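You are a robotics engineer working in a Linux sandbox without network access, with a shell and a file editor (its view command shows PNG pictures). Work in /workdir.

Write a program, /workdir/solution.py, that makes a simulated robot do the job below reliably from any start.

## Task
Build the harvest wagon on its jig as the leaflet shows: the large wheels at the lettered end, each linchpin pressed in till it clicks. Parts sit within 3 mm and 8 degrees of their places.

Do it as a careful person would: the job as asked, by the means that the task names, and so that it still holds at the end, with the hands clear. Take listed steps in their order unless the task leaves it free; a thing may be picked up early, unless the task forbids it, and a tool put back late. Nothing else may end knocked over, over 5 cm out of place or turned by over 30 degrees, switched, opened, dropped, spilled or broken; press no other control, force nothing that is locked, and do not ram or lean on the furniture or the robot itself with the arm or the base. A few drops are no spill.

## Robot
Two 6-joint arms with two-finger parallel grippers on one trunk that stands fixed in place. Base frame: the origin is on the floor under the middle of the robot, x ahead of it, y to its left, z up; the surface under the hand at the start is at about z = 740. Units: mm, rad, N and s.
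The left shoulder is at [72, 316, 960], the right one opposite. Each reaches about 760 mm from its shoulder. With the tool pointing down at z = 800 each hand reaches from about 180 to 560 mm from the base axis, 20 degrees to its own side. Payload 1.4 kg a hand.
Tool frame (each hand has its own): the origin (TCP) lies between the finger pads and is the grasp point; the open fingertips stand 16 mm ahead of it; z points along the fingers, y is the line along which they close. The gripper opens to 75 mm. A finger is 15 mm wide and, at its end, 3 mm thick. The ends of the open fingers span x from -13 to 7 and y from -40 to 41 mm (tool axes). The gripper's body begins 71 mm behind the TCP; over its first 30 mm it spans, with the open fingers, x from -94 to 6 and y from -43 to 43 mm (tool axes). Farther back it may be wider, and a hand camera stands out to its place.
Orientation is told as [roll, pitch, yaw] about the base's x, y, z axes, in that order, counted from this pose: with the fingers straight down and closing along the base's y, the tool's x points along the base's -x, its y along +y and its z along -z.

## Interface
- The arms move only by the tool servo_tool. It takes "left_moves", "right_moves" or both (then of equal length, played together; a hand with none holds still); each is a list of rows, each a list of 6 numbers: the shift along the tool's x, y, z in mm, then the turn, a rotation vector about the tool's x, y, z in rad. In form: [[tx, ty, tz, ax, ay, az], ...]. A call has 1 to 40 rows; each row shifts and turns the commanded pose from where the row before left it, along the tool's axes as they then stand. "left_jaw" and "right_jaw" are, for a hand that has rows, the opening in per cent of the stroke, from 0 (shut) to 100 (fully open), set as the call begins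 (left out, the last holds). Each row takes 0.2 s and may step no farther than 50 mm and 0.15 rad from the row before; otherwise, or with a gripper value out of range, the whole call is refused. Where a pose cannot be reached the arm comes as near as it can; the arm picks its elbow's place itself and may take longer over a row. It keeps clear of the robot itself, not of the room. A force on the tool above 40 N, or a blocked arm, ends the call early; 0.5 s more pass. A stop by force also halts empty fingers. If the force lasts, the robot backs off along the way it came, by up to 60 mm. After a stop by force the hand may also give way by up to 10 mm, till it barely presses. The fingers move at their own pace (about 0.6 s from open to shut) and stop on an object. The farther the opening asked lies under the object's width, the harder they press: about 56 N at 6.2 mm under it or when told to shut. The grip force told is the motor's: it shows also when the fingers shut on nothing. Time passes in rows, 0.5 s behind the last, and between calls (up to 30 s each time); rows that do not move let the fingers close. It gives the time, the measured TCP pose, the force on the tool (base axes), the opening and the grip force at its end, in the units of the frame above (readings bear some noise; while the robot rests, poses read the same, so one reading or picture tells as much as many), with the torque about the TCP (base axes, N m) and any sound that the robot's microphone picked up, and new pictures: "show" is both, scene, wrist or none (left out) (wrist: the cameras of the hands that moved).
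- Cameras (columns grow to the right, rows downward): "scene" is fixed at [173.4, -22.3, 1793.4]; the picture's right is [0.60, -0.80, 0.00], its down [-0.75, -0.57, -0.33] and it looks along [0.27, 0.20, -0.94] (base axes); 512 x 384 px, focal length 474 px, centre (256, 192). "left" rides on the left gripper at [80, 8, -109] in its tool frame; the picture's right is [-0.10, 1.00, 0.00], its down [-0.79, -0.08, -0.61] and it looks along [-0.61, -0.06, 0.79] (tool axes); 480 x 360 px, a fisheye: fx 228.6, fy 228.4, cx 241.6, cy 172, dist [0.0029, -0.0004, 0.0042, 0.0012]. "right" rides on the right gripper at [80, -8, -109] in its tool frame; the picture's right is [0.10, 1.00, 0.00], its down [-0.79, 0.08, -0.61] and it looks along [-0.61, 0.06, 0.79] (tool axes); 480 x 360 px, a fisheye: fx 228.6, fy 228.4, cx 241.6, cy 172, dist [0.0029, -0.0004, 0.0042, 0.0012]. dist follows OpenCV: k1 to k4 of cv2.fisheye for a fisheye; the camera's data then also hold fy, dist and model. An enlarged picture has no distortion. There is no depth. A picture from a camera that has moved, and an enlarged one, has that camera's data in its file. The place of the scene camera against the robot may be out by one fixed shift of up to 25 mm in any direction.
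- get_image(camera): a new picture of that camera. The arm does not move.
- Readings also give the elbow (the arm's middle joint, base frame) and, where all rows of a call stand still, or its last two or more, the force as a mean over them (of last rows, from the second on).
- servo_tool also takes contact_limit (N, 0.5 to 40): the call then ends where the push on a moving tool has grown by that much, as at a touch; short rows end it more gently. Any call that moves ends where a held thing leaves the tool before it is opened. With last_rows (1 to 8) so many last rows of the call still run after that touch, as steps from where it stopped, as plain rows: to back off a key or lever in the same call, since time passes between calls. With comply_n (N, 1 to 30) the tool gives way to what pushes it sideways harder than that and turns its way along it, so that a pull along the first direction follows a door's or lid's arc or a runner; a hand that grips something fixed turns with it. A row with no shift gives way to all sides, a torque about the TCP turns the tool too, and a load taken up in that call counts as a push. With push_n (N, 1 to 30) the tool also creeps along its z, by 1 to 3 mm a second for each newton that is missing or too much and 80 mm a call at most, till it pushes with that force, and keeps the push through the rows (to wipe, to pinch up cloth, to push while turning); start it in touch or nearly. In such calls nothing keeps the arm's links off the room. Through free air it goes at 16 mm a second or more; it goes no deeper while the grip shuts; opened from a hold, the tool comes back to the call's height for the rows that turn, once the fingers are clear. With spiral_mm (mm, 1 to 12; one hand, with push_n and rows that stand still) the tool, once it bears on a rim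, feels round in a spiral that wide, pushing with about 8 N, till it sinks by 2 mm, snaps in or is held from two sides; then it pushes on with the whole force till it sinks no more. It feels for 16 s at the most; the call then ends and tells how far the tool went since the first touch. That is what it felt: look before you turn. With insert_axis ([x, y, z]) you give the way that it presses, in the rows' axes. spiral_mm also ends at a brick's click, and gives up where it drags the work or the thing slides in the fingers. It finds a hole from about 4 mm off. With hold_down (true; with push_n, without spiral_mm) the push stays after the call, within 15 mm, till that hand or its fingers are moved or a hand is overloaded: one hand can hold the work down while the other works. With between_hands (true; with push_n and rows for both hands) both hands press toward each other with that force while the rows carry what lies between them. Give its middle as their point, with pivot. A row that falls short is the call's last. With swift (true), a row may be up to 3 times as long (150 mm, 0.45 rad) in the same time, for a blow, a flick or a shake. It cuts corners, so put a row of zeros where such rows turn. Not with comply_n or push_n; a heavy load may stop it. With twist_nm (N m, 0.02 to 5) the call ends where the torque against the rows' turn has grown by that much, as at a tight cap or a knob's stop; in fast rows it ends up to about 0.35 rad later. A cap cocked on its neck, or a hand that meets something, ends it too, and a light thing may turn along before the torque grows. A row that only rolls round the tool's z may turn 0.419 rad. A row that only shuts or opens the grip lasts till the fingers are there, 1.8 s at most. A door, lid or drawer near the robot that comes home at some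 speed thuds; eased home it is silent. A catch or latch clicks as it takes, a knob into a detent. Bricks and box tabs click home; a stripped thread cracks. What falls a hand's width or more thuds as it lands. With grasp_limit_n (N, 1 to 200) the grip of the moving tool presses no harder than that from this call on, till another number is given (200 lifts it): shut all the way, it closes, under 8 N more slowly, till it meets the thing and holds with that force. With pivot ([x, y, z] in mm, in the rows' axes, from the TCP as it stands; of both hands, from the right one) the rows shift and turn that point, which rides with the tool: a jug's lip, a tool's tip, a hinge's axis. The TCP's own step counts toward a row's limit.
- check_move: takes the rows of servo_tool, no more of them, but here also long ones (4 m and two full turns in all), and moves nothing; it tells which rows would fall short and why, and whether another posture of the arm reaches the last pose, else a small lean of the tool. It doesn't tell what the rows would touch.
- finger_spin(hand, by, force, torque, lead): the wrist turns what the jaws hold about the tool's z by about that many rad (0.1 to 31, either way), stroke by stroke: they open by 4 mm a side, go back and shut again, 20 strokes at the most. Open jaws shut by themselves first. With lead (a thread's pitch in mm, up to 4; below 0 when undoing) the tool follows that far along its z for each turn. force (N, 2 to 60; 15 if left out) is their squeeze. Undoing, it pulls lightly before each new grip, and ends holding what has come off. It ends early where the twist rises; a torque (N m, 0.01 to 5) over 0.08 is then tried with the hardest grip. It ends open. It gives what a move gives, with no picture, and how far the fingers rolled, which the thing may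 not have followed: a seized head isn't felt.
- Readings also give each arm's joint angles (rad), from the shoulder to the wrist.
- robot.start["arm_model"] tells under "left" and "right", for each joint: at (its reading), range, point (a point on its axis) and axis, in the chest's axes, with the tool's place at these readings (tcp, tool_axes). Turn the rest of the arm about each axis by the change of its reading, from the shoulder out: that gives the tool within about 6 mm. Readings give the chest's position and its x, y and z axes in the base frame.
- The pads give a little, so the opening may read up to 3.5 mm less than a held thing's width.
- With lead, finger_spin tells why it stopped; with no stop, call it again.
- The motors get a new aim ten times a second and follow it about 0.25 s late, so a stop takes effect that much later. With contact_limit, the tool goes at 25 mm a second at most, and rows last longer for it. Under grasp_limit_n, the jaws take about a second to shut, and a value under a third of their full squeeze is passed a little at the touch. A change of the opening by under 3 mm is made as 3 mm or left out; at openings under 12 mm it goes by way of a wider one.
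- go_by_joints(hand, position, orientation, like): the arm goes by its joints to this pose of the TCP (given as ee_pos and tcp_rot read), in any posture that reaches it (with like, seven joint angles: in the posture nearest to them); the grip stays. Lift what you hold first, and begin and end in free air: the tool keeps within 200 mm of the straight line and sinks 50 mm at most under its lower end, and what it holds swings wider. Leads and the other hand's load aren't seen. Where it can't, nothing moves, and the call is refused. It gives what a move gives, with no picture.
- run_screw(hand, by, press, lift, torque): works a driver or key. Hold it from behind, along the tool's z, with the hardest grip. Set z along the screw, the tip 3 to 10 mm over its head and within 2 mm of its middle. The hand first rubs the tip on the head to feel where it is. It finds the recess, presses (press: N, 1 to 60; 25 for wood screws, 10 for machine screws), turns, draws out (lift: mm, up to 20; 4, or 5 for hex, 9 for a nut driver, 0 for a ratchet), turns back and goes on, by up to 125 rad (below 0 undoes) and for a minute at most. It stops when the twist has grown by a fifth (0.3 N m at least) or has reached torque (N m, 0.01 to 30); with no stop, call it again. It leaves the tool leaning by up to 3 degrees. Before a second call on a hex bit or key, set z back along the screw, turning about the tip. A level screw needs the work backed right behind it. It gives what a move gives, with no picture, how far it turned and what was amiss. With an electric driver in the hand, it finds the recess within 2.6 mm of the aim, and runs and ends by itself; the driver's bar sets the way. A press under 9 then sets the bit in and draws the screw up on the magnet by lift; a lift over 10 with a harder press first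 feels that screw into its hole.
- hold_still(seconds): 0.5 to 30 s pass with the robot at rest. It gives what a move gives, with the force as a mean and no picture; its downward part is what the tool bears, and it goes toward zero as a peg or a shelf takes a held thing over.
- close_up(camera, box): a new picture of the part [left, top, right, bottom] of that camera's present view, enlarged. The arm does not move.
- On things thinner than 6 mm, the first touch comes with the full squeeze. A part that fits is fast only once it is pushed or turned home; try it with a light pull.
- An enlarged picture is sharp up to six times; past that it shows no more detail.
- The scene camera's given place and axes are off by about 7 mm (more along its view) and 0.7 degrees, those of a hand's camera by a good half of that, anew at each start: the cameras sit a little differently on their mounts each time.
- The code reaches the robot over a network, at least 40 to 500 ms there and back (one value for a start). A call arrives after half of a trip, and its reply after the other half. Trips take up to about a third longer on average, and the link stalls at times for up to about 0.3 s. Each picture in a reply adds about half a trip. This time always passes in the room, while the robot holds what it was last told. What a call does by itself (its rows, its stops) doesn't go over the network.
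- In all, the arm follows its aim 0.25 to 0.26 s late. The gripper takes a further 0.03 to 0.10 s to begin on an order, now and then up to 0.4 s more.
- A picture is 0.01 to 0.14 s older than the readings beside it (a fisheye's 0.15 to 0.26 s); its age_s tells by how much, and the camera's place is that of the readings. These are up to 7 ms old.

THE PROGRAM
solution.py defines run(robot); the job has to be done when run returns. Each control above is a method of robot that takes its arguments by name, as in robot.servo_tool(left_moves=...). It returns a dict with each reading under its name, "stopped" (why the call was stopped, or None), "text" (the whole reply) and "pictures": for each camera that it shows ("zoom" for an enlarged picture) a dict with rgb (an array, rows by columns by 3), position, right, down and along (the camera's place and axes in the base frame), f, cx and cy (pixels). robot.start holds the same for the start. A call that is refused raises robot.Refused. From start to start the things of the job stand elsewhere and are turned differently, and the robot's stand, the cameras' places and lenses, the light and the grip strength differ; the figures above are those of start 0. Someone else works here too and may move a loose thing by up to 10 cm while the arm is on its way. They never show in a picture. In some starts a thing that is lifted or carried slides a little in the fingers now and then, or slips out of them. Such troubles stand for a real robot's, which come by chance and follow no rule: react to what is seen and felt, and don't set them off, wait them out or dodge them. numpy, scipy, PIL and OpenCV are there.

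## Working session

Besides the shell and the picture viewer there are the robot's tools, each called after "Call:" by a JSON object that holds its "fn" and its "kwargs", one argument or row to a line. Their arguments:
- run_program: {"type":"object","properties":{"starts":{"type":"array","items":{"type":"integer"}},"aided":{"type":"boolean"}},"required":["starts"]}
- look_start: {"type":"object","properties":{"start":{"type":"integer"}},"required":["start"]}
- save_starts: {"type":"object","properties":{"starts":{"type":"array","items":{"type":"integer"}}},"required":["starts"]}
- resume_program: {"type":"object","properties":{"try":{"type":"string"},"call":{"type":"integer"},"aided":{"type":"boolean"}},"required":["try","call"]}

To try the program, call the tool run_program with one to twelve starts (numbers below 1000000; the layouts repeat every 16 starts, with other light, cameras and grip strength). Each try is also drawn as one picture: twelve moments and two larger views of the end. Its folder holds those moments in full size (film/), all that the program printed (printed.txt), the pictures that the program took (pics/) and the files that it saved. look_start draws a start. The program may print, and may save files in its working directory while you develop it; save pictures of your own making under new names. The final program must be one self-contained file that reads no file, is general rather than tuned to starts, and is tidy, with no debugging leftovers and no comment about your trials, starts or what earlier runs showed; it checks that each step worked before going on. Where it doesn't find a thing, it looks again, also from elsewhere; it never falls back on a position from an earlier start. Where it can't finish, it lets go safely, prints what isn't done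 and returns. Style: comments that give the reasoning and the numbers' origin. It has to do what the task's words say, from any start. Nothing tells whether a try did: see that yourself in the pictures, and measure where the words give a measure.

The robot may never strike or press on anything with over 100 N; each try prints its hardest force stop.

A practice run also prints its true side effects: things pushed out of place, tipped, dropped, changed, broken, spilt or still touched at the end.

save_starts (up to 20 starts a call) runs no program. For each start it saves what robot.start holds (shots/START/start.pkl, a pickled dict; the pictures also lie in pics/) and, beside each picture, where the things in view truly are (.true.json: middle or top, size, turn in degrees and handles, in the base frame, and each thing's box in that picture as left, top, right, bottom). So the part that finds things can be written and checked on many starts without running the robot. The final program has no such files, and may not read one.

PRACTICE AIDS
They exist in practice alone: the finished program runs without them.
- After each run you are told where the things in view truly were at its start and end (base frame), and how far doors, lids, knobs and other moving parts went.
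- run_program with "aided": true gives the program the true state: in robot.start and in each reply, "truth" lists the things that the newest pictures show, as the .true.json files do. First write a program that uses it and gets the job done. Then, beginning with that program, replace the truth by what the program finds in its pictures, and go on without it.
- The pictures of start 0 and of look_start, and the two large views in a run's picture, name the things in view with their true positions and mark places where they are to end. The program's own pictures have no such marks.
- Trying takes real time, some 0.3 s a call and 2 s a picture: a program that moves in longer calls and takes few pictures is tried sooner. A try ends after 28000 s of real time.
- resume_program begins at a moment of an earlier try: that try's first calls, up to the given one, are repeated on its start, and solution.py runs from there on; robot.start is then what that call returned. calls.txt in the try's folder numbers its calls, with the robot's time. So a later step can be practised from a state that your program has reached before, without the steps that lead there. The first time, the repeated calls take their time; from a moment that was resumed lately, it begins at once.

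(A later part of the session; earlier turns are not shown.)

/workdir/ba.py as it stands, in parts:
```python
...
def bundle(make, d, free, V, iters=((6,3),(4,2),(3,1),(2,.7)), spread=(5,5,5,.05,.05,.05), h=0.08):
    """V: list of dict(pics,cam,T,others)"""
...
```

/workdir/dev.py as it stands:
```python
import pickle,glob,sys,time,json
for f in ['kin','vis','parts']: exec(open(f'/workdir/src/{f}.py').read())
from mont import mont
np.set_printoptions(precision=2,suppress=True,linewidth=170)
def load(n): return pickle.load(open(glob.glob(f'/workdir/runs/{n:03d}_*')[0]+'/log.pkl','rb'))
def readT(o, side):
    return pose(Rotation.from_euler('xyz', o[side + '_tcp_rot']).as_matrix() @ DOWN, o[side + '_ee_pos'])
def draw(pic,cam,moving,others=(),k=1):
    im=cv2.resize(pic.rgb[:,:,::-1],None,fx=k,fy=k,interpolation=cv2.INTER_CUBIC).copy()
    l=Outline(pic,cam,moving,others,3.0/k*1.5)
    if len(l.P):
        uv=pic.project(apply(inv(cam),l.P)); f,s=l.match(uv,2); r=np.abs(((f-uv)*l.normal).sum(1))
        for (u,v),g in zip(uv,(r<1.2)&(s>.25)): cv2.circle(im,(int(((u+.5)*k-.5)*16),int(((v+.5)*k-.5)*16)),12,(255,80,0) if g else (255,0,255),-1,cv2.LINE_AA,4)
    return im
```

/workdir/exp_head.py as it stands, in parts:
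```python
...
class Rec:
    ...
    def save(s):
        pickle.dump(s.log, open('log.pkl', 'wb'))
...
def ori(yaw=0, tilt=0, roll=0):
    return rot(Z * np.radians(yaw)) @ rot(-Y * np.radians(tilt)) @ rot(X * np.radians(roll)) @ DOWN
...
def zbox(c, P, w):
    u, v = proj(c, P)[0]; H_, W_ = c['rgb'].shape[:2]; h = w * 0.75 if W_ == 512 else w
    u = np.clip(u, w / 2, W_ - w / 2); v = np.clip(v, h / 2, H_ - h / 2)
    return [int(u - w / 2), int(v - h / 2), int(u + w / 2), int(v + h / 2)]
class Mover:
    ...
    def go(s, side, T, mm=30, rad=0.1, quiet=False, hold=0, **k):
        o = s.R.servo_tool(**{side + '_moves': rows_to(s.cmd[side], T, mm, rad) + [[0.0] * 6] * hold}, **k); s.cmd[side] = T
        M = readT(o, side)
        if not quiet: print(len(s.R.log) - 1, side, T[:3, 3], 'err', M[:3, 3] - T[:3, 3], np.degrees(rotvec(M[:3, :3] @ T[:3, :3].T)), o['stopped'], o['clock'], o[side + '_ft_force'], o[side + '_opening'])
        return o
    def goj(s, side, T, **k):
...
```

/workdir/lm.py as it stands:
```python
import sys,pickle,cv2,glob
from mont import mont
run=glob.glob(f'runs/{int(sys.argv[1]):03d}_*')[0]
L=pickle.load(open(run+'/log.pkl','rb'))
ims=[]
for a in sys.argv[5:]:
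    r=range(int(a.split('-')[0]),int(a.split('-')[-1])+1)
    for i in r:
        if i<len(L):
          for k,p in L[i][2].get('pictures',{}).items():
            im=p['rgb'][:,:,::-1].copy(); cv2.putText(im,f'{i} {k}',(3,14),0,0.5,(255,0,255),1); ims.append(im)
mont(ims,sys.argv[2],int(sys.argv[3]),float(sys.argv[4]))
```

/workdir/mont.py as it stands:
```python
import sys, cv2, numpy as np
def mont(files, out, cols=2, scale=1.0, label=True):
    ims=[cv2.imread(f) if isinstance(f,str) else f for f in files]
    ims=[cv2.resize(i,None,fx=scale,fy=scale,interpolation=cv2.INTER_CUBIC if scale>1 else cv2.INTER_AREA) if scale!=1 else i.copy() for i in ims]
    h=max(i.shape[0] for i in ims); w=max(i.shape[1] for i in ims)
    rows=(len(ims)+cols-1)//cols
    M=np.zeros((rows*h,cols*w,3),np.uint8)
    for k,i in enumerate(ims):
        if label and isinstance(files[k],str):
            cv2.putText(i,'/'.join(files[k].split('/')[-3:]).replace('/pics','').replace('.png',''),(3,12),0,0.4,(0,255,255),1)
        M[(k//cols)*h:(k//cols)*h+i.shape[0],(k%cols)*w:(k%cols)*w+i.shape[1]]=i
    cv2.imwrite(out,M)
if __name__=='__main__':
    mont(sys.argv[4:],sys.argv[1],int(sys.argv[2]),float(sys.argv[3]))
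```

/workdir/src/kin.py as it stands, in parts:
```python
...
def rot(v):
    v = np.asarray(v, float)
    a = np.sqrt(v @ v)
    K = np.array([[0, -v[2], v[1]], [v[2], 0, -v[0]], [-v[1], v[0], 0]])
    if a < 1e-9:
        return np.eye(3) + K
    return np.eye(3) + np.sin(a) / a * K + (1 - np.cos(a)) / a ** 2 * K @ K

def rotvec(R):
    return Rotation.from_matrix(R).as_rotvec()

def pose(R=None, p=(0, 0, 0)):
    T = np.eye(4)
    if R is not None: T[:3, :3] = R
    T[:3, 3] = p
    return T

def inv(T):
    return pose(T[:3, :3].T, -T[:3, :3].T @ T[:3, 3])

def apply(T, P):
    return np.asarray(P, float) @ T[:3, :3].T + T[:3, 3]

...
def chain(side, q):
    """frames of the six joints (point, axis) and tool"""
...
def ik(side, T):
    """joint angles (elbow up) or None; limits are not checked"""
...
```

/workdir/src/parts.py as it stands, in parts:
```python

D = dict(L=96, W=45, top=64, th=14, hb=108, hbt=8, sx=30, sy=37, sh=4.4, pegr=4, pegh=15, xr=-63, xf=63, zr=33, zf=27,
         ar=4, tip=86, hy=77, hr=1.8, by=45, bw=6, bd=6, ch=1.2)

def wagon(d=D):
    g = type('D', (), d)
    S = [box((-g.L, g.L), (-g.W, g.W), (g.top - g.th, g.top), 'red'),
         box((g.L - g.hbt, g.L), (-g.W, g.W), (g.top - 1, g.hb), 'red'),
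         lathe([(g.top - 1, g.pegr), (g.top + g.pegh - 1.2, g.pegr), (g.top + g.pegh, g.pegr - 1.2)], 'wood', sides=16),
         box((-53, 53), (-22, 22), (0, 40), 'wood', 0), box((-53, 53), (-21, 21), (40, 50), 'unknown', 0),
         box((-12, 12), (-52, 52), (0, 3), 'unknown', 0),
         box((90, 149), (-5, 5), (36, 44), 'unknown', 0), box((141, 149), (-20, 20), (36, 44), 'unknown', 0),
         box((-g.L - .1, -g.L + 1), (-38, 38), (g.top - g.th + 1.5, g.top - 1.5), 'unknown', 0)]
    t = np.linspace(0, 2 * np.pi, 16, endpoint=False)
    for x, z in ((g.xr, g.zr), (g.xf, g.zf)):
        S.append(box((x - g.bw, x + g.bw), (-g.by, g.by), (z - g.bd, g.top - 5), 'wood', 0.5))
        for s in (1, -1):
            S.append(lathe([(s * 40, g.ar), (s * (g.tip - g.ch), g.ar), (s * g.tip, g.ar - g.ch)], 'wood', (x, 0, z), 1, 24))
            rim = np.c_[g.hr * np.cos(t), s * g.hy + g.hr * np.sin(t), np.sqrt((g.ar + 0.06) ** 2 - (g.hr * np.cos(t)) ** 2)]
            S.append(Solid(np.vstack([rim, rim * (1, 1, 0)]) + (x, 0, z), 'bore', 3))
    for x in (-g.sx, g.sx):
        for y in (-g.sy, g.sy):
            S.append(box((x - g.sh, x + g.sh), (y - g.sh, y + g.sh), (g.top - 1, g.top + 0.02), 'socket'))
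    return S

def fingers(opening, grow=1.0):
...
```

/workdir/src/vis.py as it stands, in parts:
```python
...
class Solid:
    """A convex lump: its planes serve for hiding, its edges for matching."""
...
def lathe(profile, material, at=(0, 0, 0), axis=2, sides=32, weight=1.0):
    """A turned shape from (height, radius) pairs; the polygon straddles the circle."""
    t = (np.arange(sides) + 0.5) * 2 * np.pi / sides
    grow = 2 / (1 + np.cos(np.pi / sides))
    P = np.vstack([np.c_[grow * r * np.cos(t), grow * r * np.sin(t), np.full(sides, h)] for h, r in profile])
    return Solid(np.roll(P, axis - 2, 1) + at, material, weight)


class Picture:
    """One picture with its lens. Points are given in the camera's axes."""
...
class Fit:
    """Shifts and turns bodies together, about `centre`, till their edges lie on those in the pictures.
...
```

View /workdir/v/a.png

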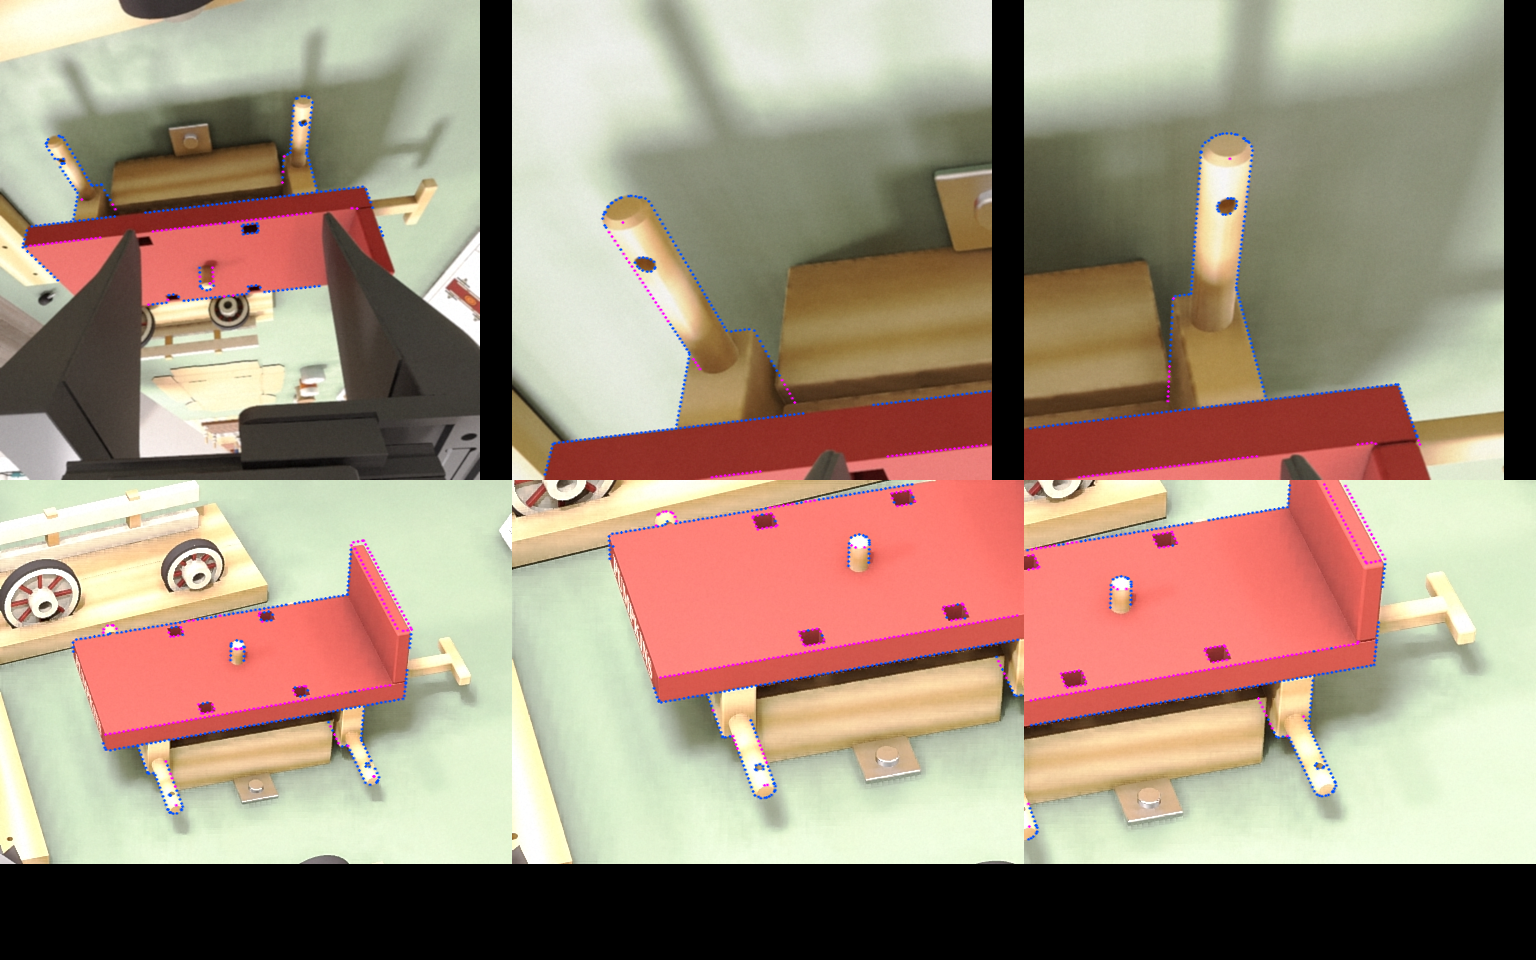

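```bash
cd /workdir; python3 - <<'EOF'
s=open('src/parts.py').read()
a=s.index('D = dict'); b=s.index('def wagon')
s=s[:a]+'''D = dict(L=95, W=45, top=68, th=14, hb=108, hbt=8, sx=30, sy=37, sh=4.3, pegr=4, pegh=14.5, xr=-62, xf=62, zr=36, zf=30,
         ar=4.5, tip=85.7, hy=76.5, hr=1.8, by=44.8, bw=7, bd=8, ch=1.0)

'''+s[b:]
s+='''
DR = dict(R1=27.5, R2=21.5, tw=4.5, rim=2.5, rim2=6, hubr=8, hubl=12, bore=4.8, x1=-58, x2=52, wy=-30, z1=34.5, z2=28.5, sy=30,
          sl=78, st=4.5, r0=16, r1=29, r2=41, r3=53, top=56, kx=30, kw=4, kt=4, rl=100, rw=50, rh=16)
def wheel(R, d=DR):
    g = type('D', (), d)
    return [lathe([(-g.tw, R), (g.tw, R)], 'black', axis=1, sides=48),
            lathe([(-g.tw - .03, R - g.rim), (g.tw + .03, R - g.rim)], 'white', axis=1, sides=48),
            lathe([(-g.tw - .06, R - g.rim2), (g.tw + .06, R - g.rim2)], 'unknown', axis=1, sides=24, weight=0),
            lathe([(-g.hubl, g.hubr), (g.hubl, g.hubr)], 'white', axis=1)]
def side(d=DR):
    g = type('D', (), d)
    return [box((-g.sl, g.sl), (-g.st, g.st), (g.r0, g.r1), 'white'), box((-g.sl, g.sl), (-g.st, g.st), (g.r2, g.r3), 'white')] + [
        box((x - g.kw, x + g.kw), (-g.kt, g.kt), (3, g.top), 'wood') for x in (-g.kx, g.kx)]
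def moved(S, T):
    return [Solid(apply(T, s.corners), list(COLOURS)[s.material], s.weight) for s in S]
def rackall(d=DR, s=1):
    g = type('D', (), d)
    return ([box((-g.rl, g.rl), (-g.rw, g.rw), (0, g.rh), 'wood')] + moved(wheel(g.R1, d), pose(None, (g.x1, s * g.wy, g.z1)))
            + moved(wheel(g.R2, d), pose(None, (g.x2, s * g.wy, g.z2))) + moved(side(d), pose(None, (0, s * g.sy, 0))))
DP = dict(hr=5.5, hl=15, c1=2, c1r=2, c2=2, c2r=2, sr=1.6, sl=13, tl=2, tr=0.6)
def pin(d=DP):
    g = type('D', (), d)
    return [lathe([(0, g.hr - g.c1r), (g.c1, g.hr), (g.hl - g.c2, g.hr), (g.hl, g.hr - g.c2r)], 'black'),
            lathe([(-g.sl, g.tr), (-g.sl + g.tl, g.sr), (0.5, g.sr)], 'steel', sides=16)]
'''
open('src/parts.py','w').write(s)
EOF
cat > t3.py <<'EOF'
from ba import *
L=load(5); V=[]; Wg=wagon(); T0=pose(None,(430,-30,740))
TR=pose(rot(Z*np.radians(6)),(386,139,740))
for i in [57,62,67,72,77]:
    pics=[Picture(list(L[j][2]['pictures'].values())[0]) for j in range(i,i+3)]
    cam=pics[0].told; F=[(fingers(75,3),readT(L[i][2],'left'))]
    f=Fit([(pics[0],cam)],[(rackall(),TR),(Wg,T0)],F,cam[:3,3],[10,10,10,.08,.08,.08],search=30,rounds=(8,6,4,3,2))
    cam2=inv(f.motion)@cam; F=[(F[0][0],inv(f.motion)@F[0][1]),(Wg,T0)]
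    g=Fit([(pics[1],cam2)],[(rackall(),TR)],F,TR[:3,3],[3,3,3,.02,.02,.02],rounds=(8,6,4,3,2))
    print(f.agreement,g.agreement)
    V.append(dict(pics=pics[1:],cam=cam2,T=g.motion@TR,others=F))
pics=[Picture(L[9][2]['pictures']['zoom'])]
f=Fit([(pics[0],pics[0].told)],[(rackall(),TR)],[],(430,-30,780),[10,10,10,.02,.02,.02],search=30,rounds=(8,6,4,3))
V.append(dict(pics=pics,cam=pics[0].told,T=f.motion@TR,others=[(Wg,f.motion@T0)]))
d=bundle(rackall,DR,[k for k in DR if k not in('rl','rh','bore','rim2')],V,iters=((12,6),(10,5),(8,4),(6,3),(4,2),(3,1),(2,.7)))
mont([draw(p,v['cam'],[(rackall(d),v['T'])],v['others']) for v in (V[0],V[1],V[2],V[5]) for p in v['pics']][:-2]+[draw(V[5]['pics'][0],V[5]['cam'],[(rackall(d),V[5]['T'])])],'v/a.png',3,1)
EOF
time python3 t3.py
```

```text
0.9067594219269779 0.8143710730907616
0.8436443337719616 0.6230665777402834
0.860974529031294 0.6096477463450994
0.8662150768266735 0.73210223148043
0.8681886027296548 0.7068167355490766
agree 0.568 med|r| 0.871 {'R1': 27.88, 'R2': 22.01, 'tw': 4.12, 'rim': 1.83, 'hubr': 8.41, 'hubl': 12.23, 'x1': -57.97, 'x2': 52.05, 'wy': -29.93, 'z1': 34.6, 'z2': 28.58, 'sy': 29.97, 'sl': 77.69, 'st': 4.37, 'r0': 16.63, 'r1': 28.98, 'r2': 40.75, 'r3': 53.15, 'top': 56.33, 'kx': 30.04, 'kw': 4.06, 'kt': 4.05, 'rw': 49.92}
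agree 0.787 med|r| 0.381 {'R1': 27.87, 'R2': 21.99, 'tw': 4.2, 'rim': 1.91, 'hubr': 8.56, 'hubl': 12.2, 'x1': -57.92, 'x2': 52.11, 'wy': -29.92, 'z1': 34.48, 'z2': 28.43, 'sy': 30.0, 'sl': 77.66, 'st': 4.35, 'r0': 16.57, 'r1': 28.71, 'r2': 40.63, 'r3': 52.98, 'top': 55.99, 'kx': 30.01, 'kw': 4.05, 'kt': 3.89, 'rw': 49.88}
agree 0.809 med|r| 0.308 {'R1': 27.9, 'R2': 21.96, 'tw': 4.21, 'rim': 1.88, 'hubr': 8.71, 'hubl': 12.14, 'x1': -57.93, 'x2': 52.13, 'wy': -29.93, 'z1': 34.49, 'z2': 28.54, 'sy': 30.04, 'sl': 77.75, 'st': 4.34, 'r0': 16.53, 'r1': 28.54, 'r2': 40.67, 'r3': 53.02, 'top': 56.09, 'kx': 30.03, 'kw': 4.06, 'kt': 3.89, 'rw': 49.93}
agree 0.811 med|r| 0.285 {'R1': 27.89, 'R2': 21.95, 'tw': 4.23, 'rim': 1.85, 'hubr': 8.84, 'hubl': 12.08, 'x1': -57.93, 'x2': 52.21, 'wy': -29.91, 'z1': 34.57, 'z2': 28.54, 'sy': 30.06, 'sl': 77.74, 'st': 4.34, 'r0': 16.57, 'r1': 28.48, 'r2': 40.67, 'r3': 53.01, 'top': 56.11, 'kx': 30.02, 'kw': 4.06, 'kt': 3.89, 'rw': 49.97}
agree 0.808 med|r| 0.284 {'R1': 27.88, 'R2': 21.93, 'tw': 4.25, 'rim': 1.82, 'hubr': 8.91, 'hubl': 12.04, 'x1': -57.98, 'x2': 52.22, 'wy': -29.89, 'z1': 34.59, 'z2': 28.54, 'sy': 30.07, 'sl': 77.79, 'st': 4.34, 'r0': 16.46, 'r1': 28.43, 'r2': 40.75, 'r3': 53.14, 'top': 56.24, 'kx': 30.07, 'kw': 4.06, 'kt': 3.89, 'rw': 49.97}
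agree 0.815 med|r| 0.278 {'R1': 27.89, 'R2': 21.92, 'tw': 4.25, 'rim': 1.82, 'hubr': 8.94, 'hubl': 12.01, 'x1': -57.98, 'x2': 52.24, 'wy': -29.9, 'z1': 34.54, 'z2': 28.53, 'sy': 30.1, 'sl': 77.8, 'st': 4.34, 'r0': 16.42, 'r1': 28.39, 'r2': 40.7, 'r3': 53.09, 'top': 56.2, 'kx': 30.08, 'kw': 4.05, 'kt': 3.91, 'rw': 49.99}
agree 0.809 med|r| 0.26 {'R1': 27.91, 'R2': 21.92, 'tw': 4.25, 'rim': 1.83, 'hubr': 8.96, 'hubl': 11.98, 'x1': -57.99, 'x2': 52.25, 'wy': -29.91, 'z1': 34.53, 'z2': 28.54, 'sy': 30.11, 'sl': 77.81, 'st': 4.34, 'r0': 16.39, 'r1': 28.37, 'r2': 40.67, 'r3': 53.05, 'top': 56.16, 'kx': 30.08, 'kw': 4.05, 'kt': 3.93, 'rw': 50.0}
sd {'R1': 0.03, 'R2': 0.04, 'tw': 0.01, 'rim': 0.03, 'hubr': 0.05, 'hubl': 0.04, 'x1': 0.05, 'x2': 0.08, 'wy': 0.04, 'z1': 0.06, 'z2': 0.09, 'sy': 0.04, 'sl': 0.1, 'st': 0.01, 'r0': 0.07, 'r1': 0.09, 'r2': 0.08, 'r3': 0.09, 'top': 0.13, 'kx': 0.04, 'kw': 0.03, 'kt': 0.07, 'rw': 0.04}
real	0m33.830s
user	0m46.178s
sys	0m2.913s
```

View /workdir/v/a.png

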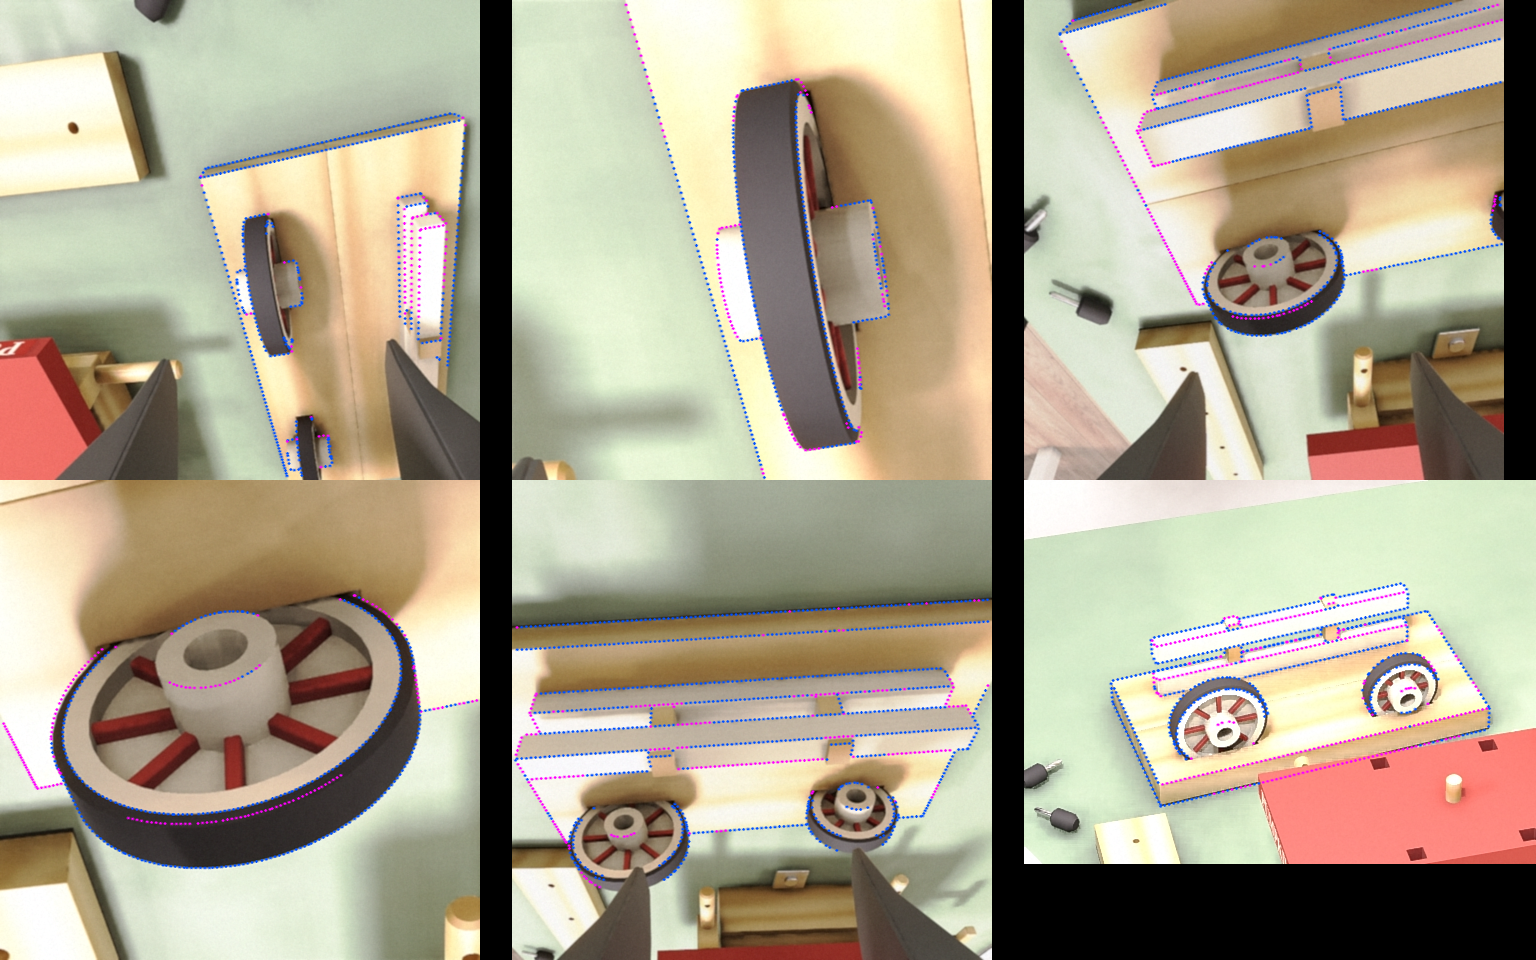

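```bash
cd /workdir
cat > t4.py <<'EOF'
from dev import *
L=load(5); Wg=wagon(); T0=pose(None,(429.5,-30,740))
obs={'left':[],'right':[]}
for i in [13,19,25,31,37,43,49,57,62,67,72,77,90,96,102,108,114,120]:
    side='left' if i<88 else 'right'
    pics=[Picture(list(L[j][2]['pictures'].values())[0]) for j in range(i,i+(3 if 50<i<88 else 4))]
    cam=pics[0].told; tc=readT(L[i][2],side); F=[(fingers(75,3),tc)]
    f=Fit([(pics[0],cam)],[(Wg,T0)],F,cam[:3,3],[10,10,10,.08,.08,.08],search=30,rounds=(8,6,4,3,2))
    T=f.motion@T0
    g=Fit([(p,cam) for p in pics[1:]],[(Wg,T)],F,cam[:3,3],[10,10,10,.08,.08,.08],rounds=(10,6,4,3))
    T2=g.motion@T
    a=T0@inv(T)@cam; b=T0@inv(T2)@cam
    q=ik(side,tc)
    print(i,round(f.agreement,2),round(g.agreement,2),g.count,'fish-zoom',(inv(b)@a)[:3,3],np.degrees(rotvec((inv(b)@a)[:3,:3])),'mount',(inv(tc)@cam)[:3,3],np.sqrt(np.diag(g.covariance))[:3])
    obs[side].append((q,cam,b if g.count>200 else a, inv(tc)@cam))
for side in obs:
    O=obs[side]
    def rows(q,cam):
        p,a,T=chain(side,q)
        J=np.array([np.r_[np.cross(a[k],cam[:3,3]-p[k]),a[k]] for k in range(6)]).T
        mass=[(1,(p[1]+p[2])/2,1.4),(2,(p[2]+p[3])/2,1.1),(3,p[4],.5),(5,apply(T,(-44,0,-90)),.9)]
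        tau=np.array([sum(m*9.81e-3*np.cross(c-p[k],-Z)@a[k] for j,c,m in mass if j>=k) for k in range(6)])
        return J,tau,T
    for name in ['off','off+grav','off+grav+mount']:
        A=[];b=[]
        for q,cam,tr,_ in O:
            J,tau,T=rows(q,cam); R=T[:3,:3]
            M=np.c_[J*.03,J*tau*(.005 if 'grav' in name else 0),np.kron(np.eye(2),R)*np.array([2,2,2,.005,.005,.005])*('mount' in name),np.eye(6)[:,:3]*1.0]
            w=np.array([1,1,1,200,200,200]); A.append(M*w[:,None]); b.append(np.r_[tr[:3,3]-cam[:3,3],rotvec(tr[:3,:3]@cam[:3,:3].T)]*w)
        A=np.vstack(A);b=np.concatenate(b); x=np.linalg.solve(A.T@A+np.eye(A.shape[1]),A.T@b); r=(b-A@x).reshape(-1,6)
        print(side,name,'rms',r.std(0)*[1,1,1,57.3/200,57.3/200,57.3/200],'off',np.degrees(x[:6]*.03),'grav',x[6:12]*5,x[12:15]*2)
    print(r*[1,1,1,57.3/200,57.3/200,57.3/200])
EOF
python3 t4.py
```

```text
13 0.97 0.88 947 fish-zoom [ 0.09  1.94 -1.46] [0.32 0.14 0.13] mount [  80.68    9.59 -109.87] [0.25 0.38 0.33]
19 0.96 0.9 1246 fish-zoom [ 0.16  0.28 -0.78] [-0.04 -0.04  0.05] mount [  81.12    8.63 -110.35] [0.33 0.31 0.24]
25 0.85 0.82 699 fish-zoom [-0.93  0.37 -1.58] [-0.03  0.35  0.04] mount [  80.37    9.34 -110.02] [0.1  0.26 0.29]
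31 0.97 0.88 741 fish-zoom [ 0.67 -1.27 -1.  ] [-0.44 -0.07  0.01] mount [  81.08    7.08 -110.32] [0.56 0.43 0.4 ]
37 0.93 0.83 737 fish-zoom [-0.03 -1.81 -1.46] [-0.75  0.03  0.01] mount [  80.67    7.16 -110.54] [0.42 0.25 0.36]
43 0.95 0.84 893 fish-zoom [-0.62 -0.2  -2.05] [-0.35  0.42 -0.01] mount [  80.91    8.33 -110.57] [0.39 0.31 0.27]
49 0.98 0.93 760 fish-zoom [-0.81 -0.23 -0.66] [-0.14  0.28 -0.03] mount [  79.91    9.3  -109.97] [0.1  0.21 0.22]
57 0.95 0.74 37 fish-zoom [-0.09  6.81  1.1 ] [ 1.46 -0.05  1.1 ] mount [  80.48    9.5  -110.26] [4.25 7.85 5.78]
62 0.93 0.89 96 fish-zoom [ 1.15 -3.46 -1.74] [-1.   -0.3  -0.48] mount [  81.23    6.93 -110.37] [3.86 1.4  3.52]
67 0.79 0.9 42 fish-zoom [ 1.34 -2.06 -2.7 ] [-0.33 -0.12 -0.22] mount [  81.34    7.58 -110.26] [6.15 3.11 8.26]
72 0.89 0.9 17 fish-zoom [ 0.07 -0.63  1.09] [-0.2  -0.15 -0.23] mount [  80.69    9.23 -110.1 ] [8.78 9.37 6.44]
77 0.95 0.93 97 fish-zoom [ 0.46  2.25 -1.37] [0.2  0.07 0.68] mount [  79.41    9.35 -110.05] [0.96 1.37 1.55]
90 0.97 0.88 820 fish-zoom [-1.61 -0.68  0.96] [-0.14  0.45  0.28] mount [  80.23   -7.74 -109.8 ] [0.31 0.41 0.42]
96 0.92 0.85 890 fish-zoom [ 0.6  -0.22 -1.07] [-0.25 -0.16 -0.15] mount [  79.95   -7.72 -109.3 ] [0.39 0.39 0.28]
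102 0.94 0.87 598 fish-zoom [ 0.05 -0.74 -0.25] [-0.21 -0.06  0.19] mount [  80.05   -7.57 -109.47] [0.1  0.25 0.43]
108 0.96 0.87 449 fish-zoom [ 3.25  0.39 -0.67] [ 0.   -0.76 -0.21] mount [  79.85   -7.6  -109.64] [0.93 0.37 0.47]
114 0.94 0.88 794 fish-zoom [ 2.23 -1.62 -1.85] [-0.65 -0.88  0.12] mount [  79.68   -7.61 -109.66] [0.4  0.29 0.31]
120 0.89 0.82 407 fish-zoom [ 3.09  2.72 -1.13] [ 0.55 -0.83  0.11] mount [  79.73   -7.91 -109.34] [0.49 0.51 0.5 ]
left off rms [1.24 1.29 2.06 0.22 0.52 0.33] off [ 0.32 -0.6   1.34 -2.77 -0.29 -0.02] grav [0. 0. 0. 0. 0. 0.] [0. 0. 0.]
left off+grav rms [1.19 1.39 1.61 0.23 0.46 0.33] off [ 0.34 -2.08  0.46 -2.65 -0.3   0.02] grav [ 0.    2.13  4.55 -8.08  7.65  0.  ] [0. 0. 0.]
left off+grav+mount rms [1.02 1.11 1.63 0.24 0.33 0.31] off [ 0.39 -2.28  0.63 -2.58 -0.52  0.06] grav [ 0.    2.32  3.27 -4.43  2.94  0.  ] [ 2.1  -0.42  1.31]
[[-0.54  0.45 -1.65 -0.44 -0.4   0.35]
 [-1.15  1.53 -1.34 -0.43 -0.19  0.24]
 [-0.41 -1.04 -2.42 -0.09 -0.12  0.16]
 [-0.93 -1.3   0.41  0.03 -0.23 -0.05]
 [-1.29 -0.97  0.2   0.33 -0.37  0.5 ]
 [ 0.02 -0.17  0.57  0.09 -0.03 -0.39]
 [-0.51 -1.7  -2.15  0.2  -0.04  0.28]
 [ 2.49  0.45  3.03  0.31  0.74 -0.42]
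 [ 0.05 -0.15 -0.95 -0.11  0.34  0.29]
 [ 0.89  1.6   1.86  0.07 -0.27 -0.46]
 [-1.22  0.82  0.6  -0.27 -0.18 -0.19]
 [-0.03  1.47  1.53 -0.03  0.41  0.08]]
right off rms [2.9  1.72 0.39 0.28 0.2  0.13] off [-0.28  1.63 -2.08  3.77  2.13 -2.23] grav [0. 0. 0. 0. 0. 0.] [0. 0. 0.]
right off+grav rms [2.76 1.67 0.56 0.31 0.12 0.12] off [-0.27  1.85 -1.55  3.7   2.12 -2.22] grav [ 0.   -0.26 -2.46  8.71  1.82 -0.  ] [0. 0. 0.]
right off+grav+mount rms [1.06 0.8  0.42 0.08 0.11 0.09] off [ 0.11  2.2  -1.63  3.38  2.26 -1.69] grav [ 0.   -0.21 -2.88  4.71  0.17 -0.  ] [ 1.2  -4.37 -3.03]
[[ 0.74  0.81  0.68 -0.06  0.01 -0.05]
 [ 0.63 -0.54  0.47  0.06 -0.01 -0.16]
 [-0.89 -1.   -0.46 -0.05 -0.04  0.08]
 [-0.5   0.82  0.25 -0.18 -0.13  0.02]
 [-0.52  1.04 -0.38  0.05  0.22  0.12]
 [ 2.21 -0.46  0.05 -0.04  0.12 -0.08]]
```

```bash
cd /workdir; cat > e3.py <<'EOF'
def run(robot):
    R = Rec(robot); M = Mover(R); rng = np.random.default_rng(1)
    try:
        # fingers seen by the other hand
        M.goj('left', pose(ori(0), (330, 40, 900)))
        M.goj('right', pose(ori(80, 45), (350, -90, 900)))
        for jaw, yaw in ((100, 0), (100, 70), (15, 70), (15, 0), (0, 35)):
            M.goj('left', pose(ori(yaw), (330, 40, 900)))
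            o = M.go('left', M.cmd['left'], left_jaw=jaw, hold=4, show='wrist')
            R.close_up(camera='left', box=[160, 110, 330, 280])
            c = R.get_image(camera='right')['pictures']['right']
            R.close_up(camera='right', box=zbox(c, (340, 40, 930), 170))
            R.close_up(camera='right', box=zbox(c, (330, 40, 900), 80))
        M.goj('right', pose(ori(0), (300, -330, 950)))
        M.go('left', M.cmd['left'], left_jaw=40)
        T = pose(ori(-20, 15), (400, 50, 830)); M.goj('left', pose(T[:3, :3], (400, 50, 880)))
        c = M.go('left', T, show='wrist')['pictures']['left']
        bx = zbox(c, (380, 20, 790), 150)
        def look(): R.close_up(camera='left', box=bx)
        look()
        for n in range(24):
            Tn = pose(T[:3, :3], T[:3, 3] + rng.uniform(-4, 4, 3))
            if n < 8: M.go('left', Tn); look(); continue
            M.go('left', Tn)
            if n < 12: print('same jaw'); M.go('left', Tn, left_jaw=40)
            elif n < 16: print('jaw down'); M.go('left', Tn, left_jaw=40 - (n - 11) * 5)
            elif n < 20: print('jaw up'); M.go('left', Tn, left_jaw=20 + (n - 15) * 5)
            else: print('hold'); M.go('left', Tn, hold=8)
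            look()
        for n in range(4):
            Tn = pose(T[:3, :3], T[:3, 3] + rng.uniform(-4, 4, 3)); print('slow')
            M.go('left', Tn, mm=0.5); look()
        for n in range(4):
            Tn = pose(T[:3, :3], T[:3, 3] + rng.uniform(-4, 4, 3)); print('contact')
            M.go('left', Tn, contact_limit=10); look()
    finally:
        R.save()
EOF
cat src/kin.py exp_head.py e3.py > solution.py
```

```text
(no output)
```

Call:
{"fn": "run_program", "kwargs": {
  "starts": [6]
}}

```text
start 6: the program ran to its end; ended at 101 s after 117 calls; force stops 0; side effects: none; picture: runs/006_start6/film.png
truly, at the start (base frame, mm): large wheel middle [331.0, 103.0, 775.0], turned -174.0 degrees; small wheel middle [441.0, 114.0, 769.0], turned 6.0 degrees; stake side middle [383.0, 169.0, 769.0], turned -84.0 degrees; large wheel middle [324.0, -194.0, 775.0], turned -178.0 degrees; small wheel middle [434.0, -190.0, 769.0], turned 2.0 degrees; stake side middle [384.0, -252.0, 769.0], turned -88.0 degrees; wagon pumpkin middle [591.0, -276.0, 766.0], turned -6.0 degrees; linchpin middle [230.0, 120.0, 745.0], turned 28.0 degrees; linchpin middle [231.0, 79.0, 745.0], turned 137.0 degrees; linchpin middle [216.0, -92.0, 745.0], turned 137.0 degrees; linchpin middle [246.0, -161.0, 745.0], turned 35.0 degrees; linchpin block middle [270.0, -30.0, 748.0], turned -90.0 degrees; wagon bed middle [457.0, -30.0, 805.0], turned -90.0 degrees; wheel rack middle [383.0, -222.0, 748.0], turned -88.0 degrees; wheel rack middle [386.0, 139.0, 748.0], turned -84.0 degrees
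truly, at the end (base frame, mm): large wheel middle [331.0, 103.0, 775.0], turned -174.0 degrees; small wheel middle [441.0, 114.0, 769.0], turned 6.0 degrees; stake side middle [383.0, 169.0, 769.0], turned -84.0 degrees; large wheel middle [324.0, -194.0, 775.0], turned -178.0 degrees; small wheel middle [434.0, -190.0, 769.0], turned 2.0 degrees; stake side middle [384.0, -252.0, 769.0], turned -88.0 degrees; wagon pumpkin middle [591.0, -276.0, 766.0], turned -6.0 degrees; linchpin middle [230.0, 120.0, 745.0], turned 28.0 degrees; linchpin middle [231.0, 79.0, 745.0], turned 137.0 degrees; linchpin middle [216.0, -92.0, 745.0], turned 137.0 degrees; linchpin middle [246.0, -161.0, 745.0], turned 35.0 degrees; wagon bed middle [457.0, -30.0, 805.0], turned -90.0 degrees; wheel rack middle [386.0, 139.0, 748.0], turned -84.0 degrees; linchpin block middle [270.0, -30.0, 748.0], turned -90.0 degrees; wheel rack middle [383.0, -222.0, 748.0], turned -88.0 degrees; brown kit box inner wall middle [380.0, -518.0, 741.0], turned to 0.0 degrees (shut 90.0, open 0.0)
truly, parts that move: brown kit box inner wall turns from 90 (shut) to 0 (open) degrees: 0 at the start, 0 to 0 on the way, 0 at the end
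left [402.3   47.53 832.42] err [ 0.1  -0.03  1.38] [-0.27 -0.1  -0.06] None 66.2 [-1.4, 1.9, 0.1] 22.0
84 left [397.53  46.65 832.84] err [ 1.97  0.35 -0.44] [-0.07  0.13 -0.03] None 67.2 [2.3, -1.5, -0.8] 22.0
jaw up
85 left [397.53  46.65 832.84] err [ 0.17  1.65 -2.04] [ 0.03  0.4  -0.03] None 68.0 [1.3, -1.1, -0.8] 26.0
87 left [402.89  53.01 829.78] err [-1.19  0.09  0.22] [ 0.11  0.31 -0.11] None 69.0 [3.2, -2.3, 0.6] 26.0
jaw up
88 left [402.89  53.01 829.78] err [-1.69  0.29 -1.18] [ 0.18  0.17 -0.08] None 70.4 [0.9, -1.3, 0.1] 30.0
90 left [398.19  46.06 831.17] err [-0.89  1.74 -2.17] [ 0.07  0.2  -0.11] None 71.4 [0.0, 0.8, -2.0] 30.0
hold
91 left [398.19  46.06 831.17] err [-0.79  1.64 -2.07] [ 0.07  0.2  -0.11] None 73.8 [0.5, 1.2, -1.1] 30.0
93 left [401.76  52.68 828.26] err [-2.36 -0.98 -0.66] [ 0.04  0.1  -0.11] None 74.8 [0.5, -0.6, -1.3] 30.0
hold
94 left [401.76  52.68 828.26] err [-2.36 -0.88 -0.96] [ 0.18  0.17 -0.08] None 77.2 [1.1, -1.6, -0.3] 30.0
96 left [397.72  51.11 832.44] err [-0.12 -0.21 -1.04] [-0.02 -0.06 -0.23] None 78.3 [1.6, -1.1, -1.2] 30.0
hold
97 left [397.72  51.11 832.44] err [-0.02 -0.01 -1.24] [-0.02 -0.06 -0.23] None 80.7 [1.8, -1.6, 0.1] 30.0
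99 left [403.71  47.2  829.86] err [0.19 0.6  2.54] [-0.28 -0.46 -0.03] None 81.7 [-7.9, 5.5, 0.6] 30.0
hold
100 left [403.71  47.2  829.86] err [ 0.39 -0.4   2.74] [-0.23 -0.48 -0.13] None 84.1 [-2.0, 2.0, 0.3] 30.0
slow
102 left [403.16  49.38 830.72] err [ 1.44 -1.58  1.48] [-0.28 -0.46 -0.03] None 85.9 [-0.3, -1.5, 0.4] 30.0
slow
104 left [396.2   51.39 833.35] err [-0.8   0.81 -2.95] [ 0.22  0.27 -0.31] None 89.9 [1.7, -0.6, -0.5] 30.0
slow
106 left [402.61  53.08 831.28] err [-0.41  0.62  2.82] [-0.06 -0.17  0.12] None 93.5 [0.0, -1.6, 0.9] 30.0
slow
108 left [397.96  52.15 827.69] err [0.04 2.15 2.21] [ 0.16  0.11 -0.08] None 96.8 [1.3, 0.5, 0.4] 30.0
contact
110 left [402.65  46.5  832.6 ] err [-4.75  6.9  -3.  ] [ 0.29  0.31 -0.18] stopped in row 1 (left hand): the force on the tool changed by as much as was asked; the commanded pose now lies on the row's line, as far along as the tool got 98.1 [1.2, 0.0, -0.4] 30.0
contact
112 left [397.32  49.   828.53] err [-4.82  7.5  -6.03] [ 0.55  0.7  -0.15] None 99.2 [2.9, -1.8, -1.1] 30.0
contact
114 left [401.53  47.43 829.17] err [-5.53  7.27 -3.97] [ 0.19  0.35 -0.1 ] None 100.2 [-2.7, 2.9, -0.7] 30.0
contact
116 left [396.05  48.1  829.37] err [-4.65  7.5  -5.57] [ 0.46  0.61 -0.17] None 101.2 [2.3, -2.3, -1.0] 30.0
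```

```bash
cd /workdir; grep -A1 -E "jaw" runs/006_start6/printed.txt | head -0; sed -n 15,56p runs/006_start6/printed.txt | cut -d' ' -f1- | sed 's/.*err//' | cut -c1-70 | paste - - - ; cat > t5.py <<'EOF'
from dev import *
L=load(6); Wg=wagon(); T0=pose(None,(429.5,-30,740)); C=None
for i,(n,k,o) in enumerate(L):
    if 'left_ee_pos' in o: last=o
    if n=='servo_tool' and k.get('show') and i>35:
        p=Picture(o['pictures']['left']); f=Fit([(p,p.told)],[(Wg,T0)],[(fingers(30,3),readT(o,'left'))],p.told[:3,3],[10,10,10,.08,.08,.08],search=30,rounds=(8,6,4,3,2)); C=f.motion
    if n=='close_up' and C is not None:
        p=Picture(o['pictures']['zoom']); tc=readT(last,'left')
        g=Fit([(p,p.told)],[(Wg,C@T0)],[(fingers(last['left_opening'],3),tc)],(400,50,830),[10,10,10,.08,.08,.08],search=10,rounds=(6,4,3,2))
        C=g.motion@C; Ci=inv(C); pt=apply(p.told,(0,0,135))
        print(i,round(g.agreement,2),apply(Ci,pt)-pt,np.degrees(rotvec(Ci[:3,:3])),np.sqrt(np.diag(g.covariance))[:3],end=' | ' if i%2 else '\n')
EOF
python3 t5.py; python3 lm.py 6 v/a.png 4 0.8 7 8 13 14 19 20 25 26 5 11 23 29
```

```text
 [-0.54 -0.08 -2.85] [-0.15  0.41  0.05] None 45.4 [-0.5, -1.1, -0.8] 	 [-3.19  0.4   0.67] [-0.08  0.26  0.07] None 46.4 [-1.7, 1.0, 0.0] 30	same jaw
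 [-3.19  0.4   0.67] [-0.08  0.26  0.07] None 47.2 [-1.7, 1.4, -0.6] 3	 [-0.22  0.41 -1.06] [-0.26  0.08  0.04] None 48.2 [2.4, -1.0, 0.3] 30	same jaw
 [-0.32  0.41 -1.36] [-0.33  0.23 -0.1 ] None 49.1 [-0.3, 0.4, -0.7] 3	 [-1.33  0.17  1.51] [-0.37  0.12  0.01] None 50.1 [-2.6, 2.0, 0.1] 30	same jaw
 [-1.33  0.17  1.61] [-0.37  0.12  0.01] None 50.9 [-1.3, 1.8, 0.2] 30	 [-1.91 -1.3  -0.64] [-0.26  0.08 -0.01] None 51.9 [-4.8, 3.3, -0.6] 3	same jaw
 [-1.81 -1.3  -0.64] [-0.26  0.08 -0.01] None 52.7 [-0.9, 0.7, -0.2] 3	 [-1.02  0.37 -1.77] [ 0.02  0.53 -0.04] None 53.7 [2.9, -1.7, 0.2] 30	jaw down
 [-0.92  0.67 -1.87] [ 0.02  0.53 -0.04] None 55.1 [1.9, -0.4, 0.6] 26	 [-0.4   0.07 -3.42] [-0.17  0.35  0.04] None 56.1 [3.5, -1.6, -1.7] 2	jaw down
 [-0.8   0.07 -2.82] [-0.19  0.3  -0.07] None 57.4 [2.2, -0.8, -0.6] 2	 [-0.64 -1.08 -0.22] [-0.36 -0.   -0.09] None 58.6 [-7.1, 6.5, -0.5] 2	jaw down
 [-0.04 -0.58  0.08] [-0.27 -0.1  -0.06] None 60.0 [-1.0, 0.2, 0.3] 19	 [ 0.42 -1.79  0.48] [-0.18 -0.01  0.02] None 61.0 [1.1, 0.0, 0.5] 19.	jaw down
 [-0.38 -0.79 -0.82] [-0.12  0.15  0.07] None 62.0 [1.4, -2.0, 0.0] 15	 [-2.18 -0.46 -3.07] [ 0.28  0.44 -0.08] None 63.0 [-2.2, 2.3, -0.9] 1	jaw up
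 [-1.88  0.44 -2.87] [0.17 0.47 0.  ] None 64.3 [0.4, 0.5, -0.8] 19.2	 [-0.5  -1.03  1.78] [-0.39 -0.42 -0.06] None 65.3 [-6.2, 5.2, -1.2] 1	jaw up
 [ 0.1  -0.03  1.38] [-0.27 -0.1  -0.06] None 66.2 [-1.4, 1.9, 0.1] 22	 [ 1.97  0.35 -0.44] [-0.07  0.13 -0.03] None 67.2 [2.3, -1.5, -0.8] 2	jaw up
 [ 0.17  1.65 -2.04] [ 0.03  0.4  -0.03] None 68.0 [1.3, -1.1, -0.8] 2	 [-1.19  0.09  0.22] [ 0.11  0.31 -0.11] None 69.0 [3.2, -2.3, 0.6] 26	jaw up
 [-1.69  0.29 -1.18] [ 0.18  0.17 -0.08] None 70.4 [0.9, -1.3, 0.1] 30	 [-0.89  1.74 -2.17] [ 0.07  0.2  -0.11] None 71.4 [0.0, 0.8, -2.0] 30	hold
 [-0.79  1.64 -2.07] [ 0.07  0.2  -0.11] None 73.8 [0.5, 1.2, -1.1] 30	 [-2.36 -0.98 -0.66] [ 0.04  0.1  -0.11] None 74.8 [0.5, -0.6, -1.3] 3	hold
37 0.85 [-4.38 -5.85 -2.22] [-1.42 -1.75 -0.42] [0.25 0.14 0.37] | 39 0.84 [-4.09 -5.54 -2.45] [-1.53 -1.61 -0.43] [0.24 0.16 0.39] | 41 0.86 [-3.64 -4.67 -2.56] [-1.52 -1.83 -0.25] [0.2  0.13 0.33] | 43 0.85 [-3.64 -4.76 -2.42] [-1.45 -1.78 -0.25] [0.21 0.13 0.33] | 45 0.83 [-2.86 -4.24 -3.37] [-1.57 -1.6  -0.19] [0.27 0.18 0.41] | 47 0.83 [-3.82 -4.83 -2.85] [-1.53 -1.59 -0.34] [0.26 0.18 0.41] | 49 0.82 [-3.07 -3.82 -2.35] [-1.53 -1.72 -0.19] [0.26 0.15 0.38] | 51 0.84 [-3.17 -4.16 -2.83] [-1.51 -1.71 -0.18] [0.3  0.15 0.39] | 53 0.84 [-3.62 -4.65 -2.44] [-1.46 -1.64 -0.31] [0.28 0.15 0.38] | 56 0.85 [-4.27 -5.55 -2.82] [-1.55 -1.74 -0.41] [0.27 0.14 0.36]
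59 0.86 [-3.05 -4.25 -2.57] [-1.44 -1.71 -0.19] [0.24 0.14 0.36] | 62 0.85 [-3.52 -4.42 -2.74] [-1.49 -1.73 -0.18] [0.24 0.13 0.36]
65 0.85 [-4.5  -5.92 -2.53] [-1.48 -1.7  -0.43] [0.25 0.14 0.39] | 68 0.84 [-3.11 -4.34 -3.36] [-1.59 -1.58 -0.23] [0.28 0.16 0.4 ]
71 0.82 [-3.08 -4.72 -3.11] [-1.58 -1.37 -0.44] [0.33 0.16 0.43] | 74 0.83 [-3.38 -4.15 -2.34] [-1.47 -1.79 -0.18] [0.34 0.15 0.41]
77 0.84 [-3.59 -5.01 -2.69] [-1.47 -1.82 -0.32] [0.36 0.16 0.4 ] | 80 0.82 [-3.61 -5.11 -3.03] [-1.57 -1.34 -0.56] [0.3  0.17 0.42]
83 0.81 [-3.43 -5.   -2.52] [-1.5  -1.64 -0.31] [0.3  0.13 0.39] | 86 0.86 [-3.06 -4.32 -3.16] [-1.52 -1.61 -0.28] [0.31 0.15 0.4 ]
89 0.8 [-4.11 -5.38 -2.68] [-1.48 -1.65 -0.41] [0.23 0.17 0.38] | 92 0.82 [-3.09 -4.13 -2.83] [-1.5  -1.6  -0.24] [0.29 0.16 0.39]
95 0.83 [-4.27 -5.79 -2.86] [-1.56 -1.64 -0.45] [0.26 0.15 0.37] | 98 0.85 [-3.49 -4.85 -2.97] [-1.54 -1.65 -0.29] [0.27 0.15 0.39]
101 0.85 [-3.8  -5.05 -2.53] [-1.46 -1.75 -0.27] [0.21 0.12 0.34] | 103 0.85 [-4.17 -5.58 -2.35] [-1.46 -1.7  -0.41] [0.22 0.13 0.35] | 105 0.81 [-3.19 -4.29 -3.24] [-1.6  -1.61 -0.23] [0.29 0.18 0.44] | 107 0.84 [-4.57 -5.96 -2.4 ] [-1.44 -1.81 -0.38] [0.21 0.16 0.38] | 109 0.82 [-2.94 -4.   -2.81] [-1.48 -1.61 -0.25] [0.21 0.17 0.39] | 111 0.85 [-3.02 -4.14 -2.85] [-1.52 -1.65 -0.24] [0.25 0.16 0.4 ] | 113 0.82 [-2.84 -4.8  -3.21] [-0.7  -1.7  -0.15] [0.19 0.47 0.32] | 115 0.84 [-3.35 -4.46 -2.9 ] [-1.49 -1.6  -0.32] [0.24 0.19 0.39] | 117 0.84 [-3.67 -5.52 -2.52] [-0.98 -1.65 -0.37] [0.21 0.27 0.36] | 
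```

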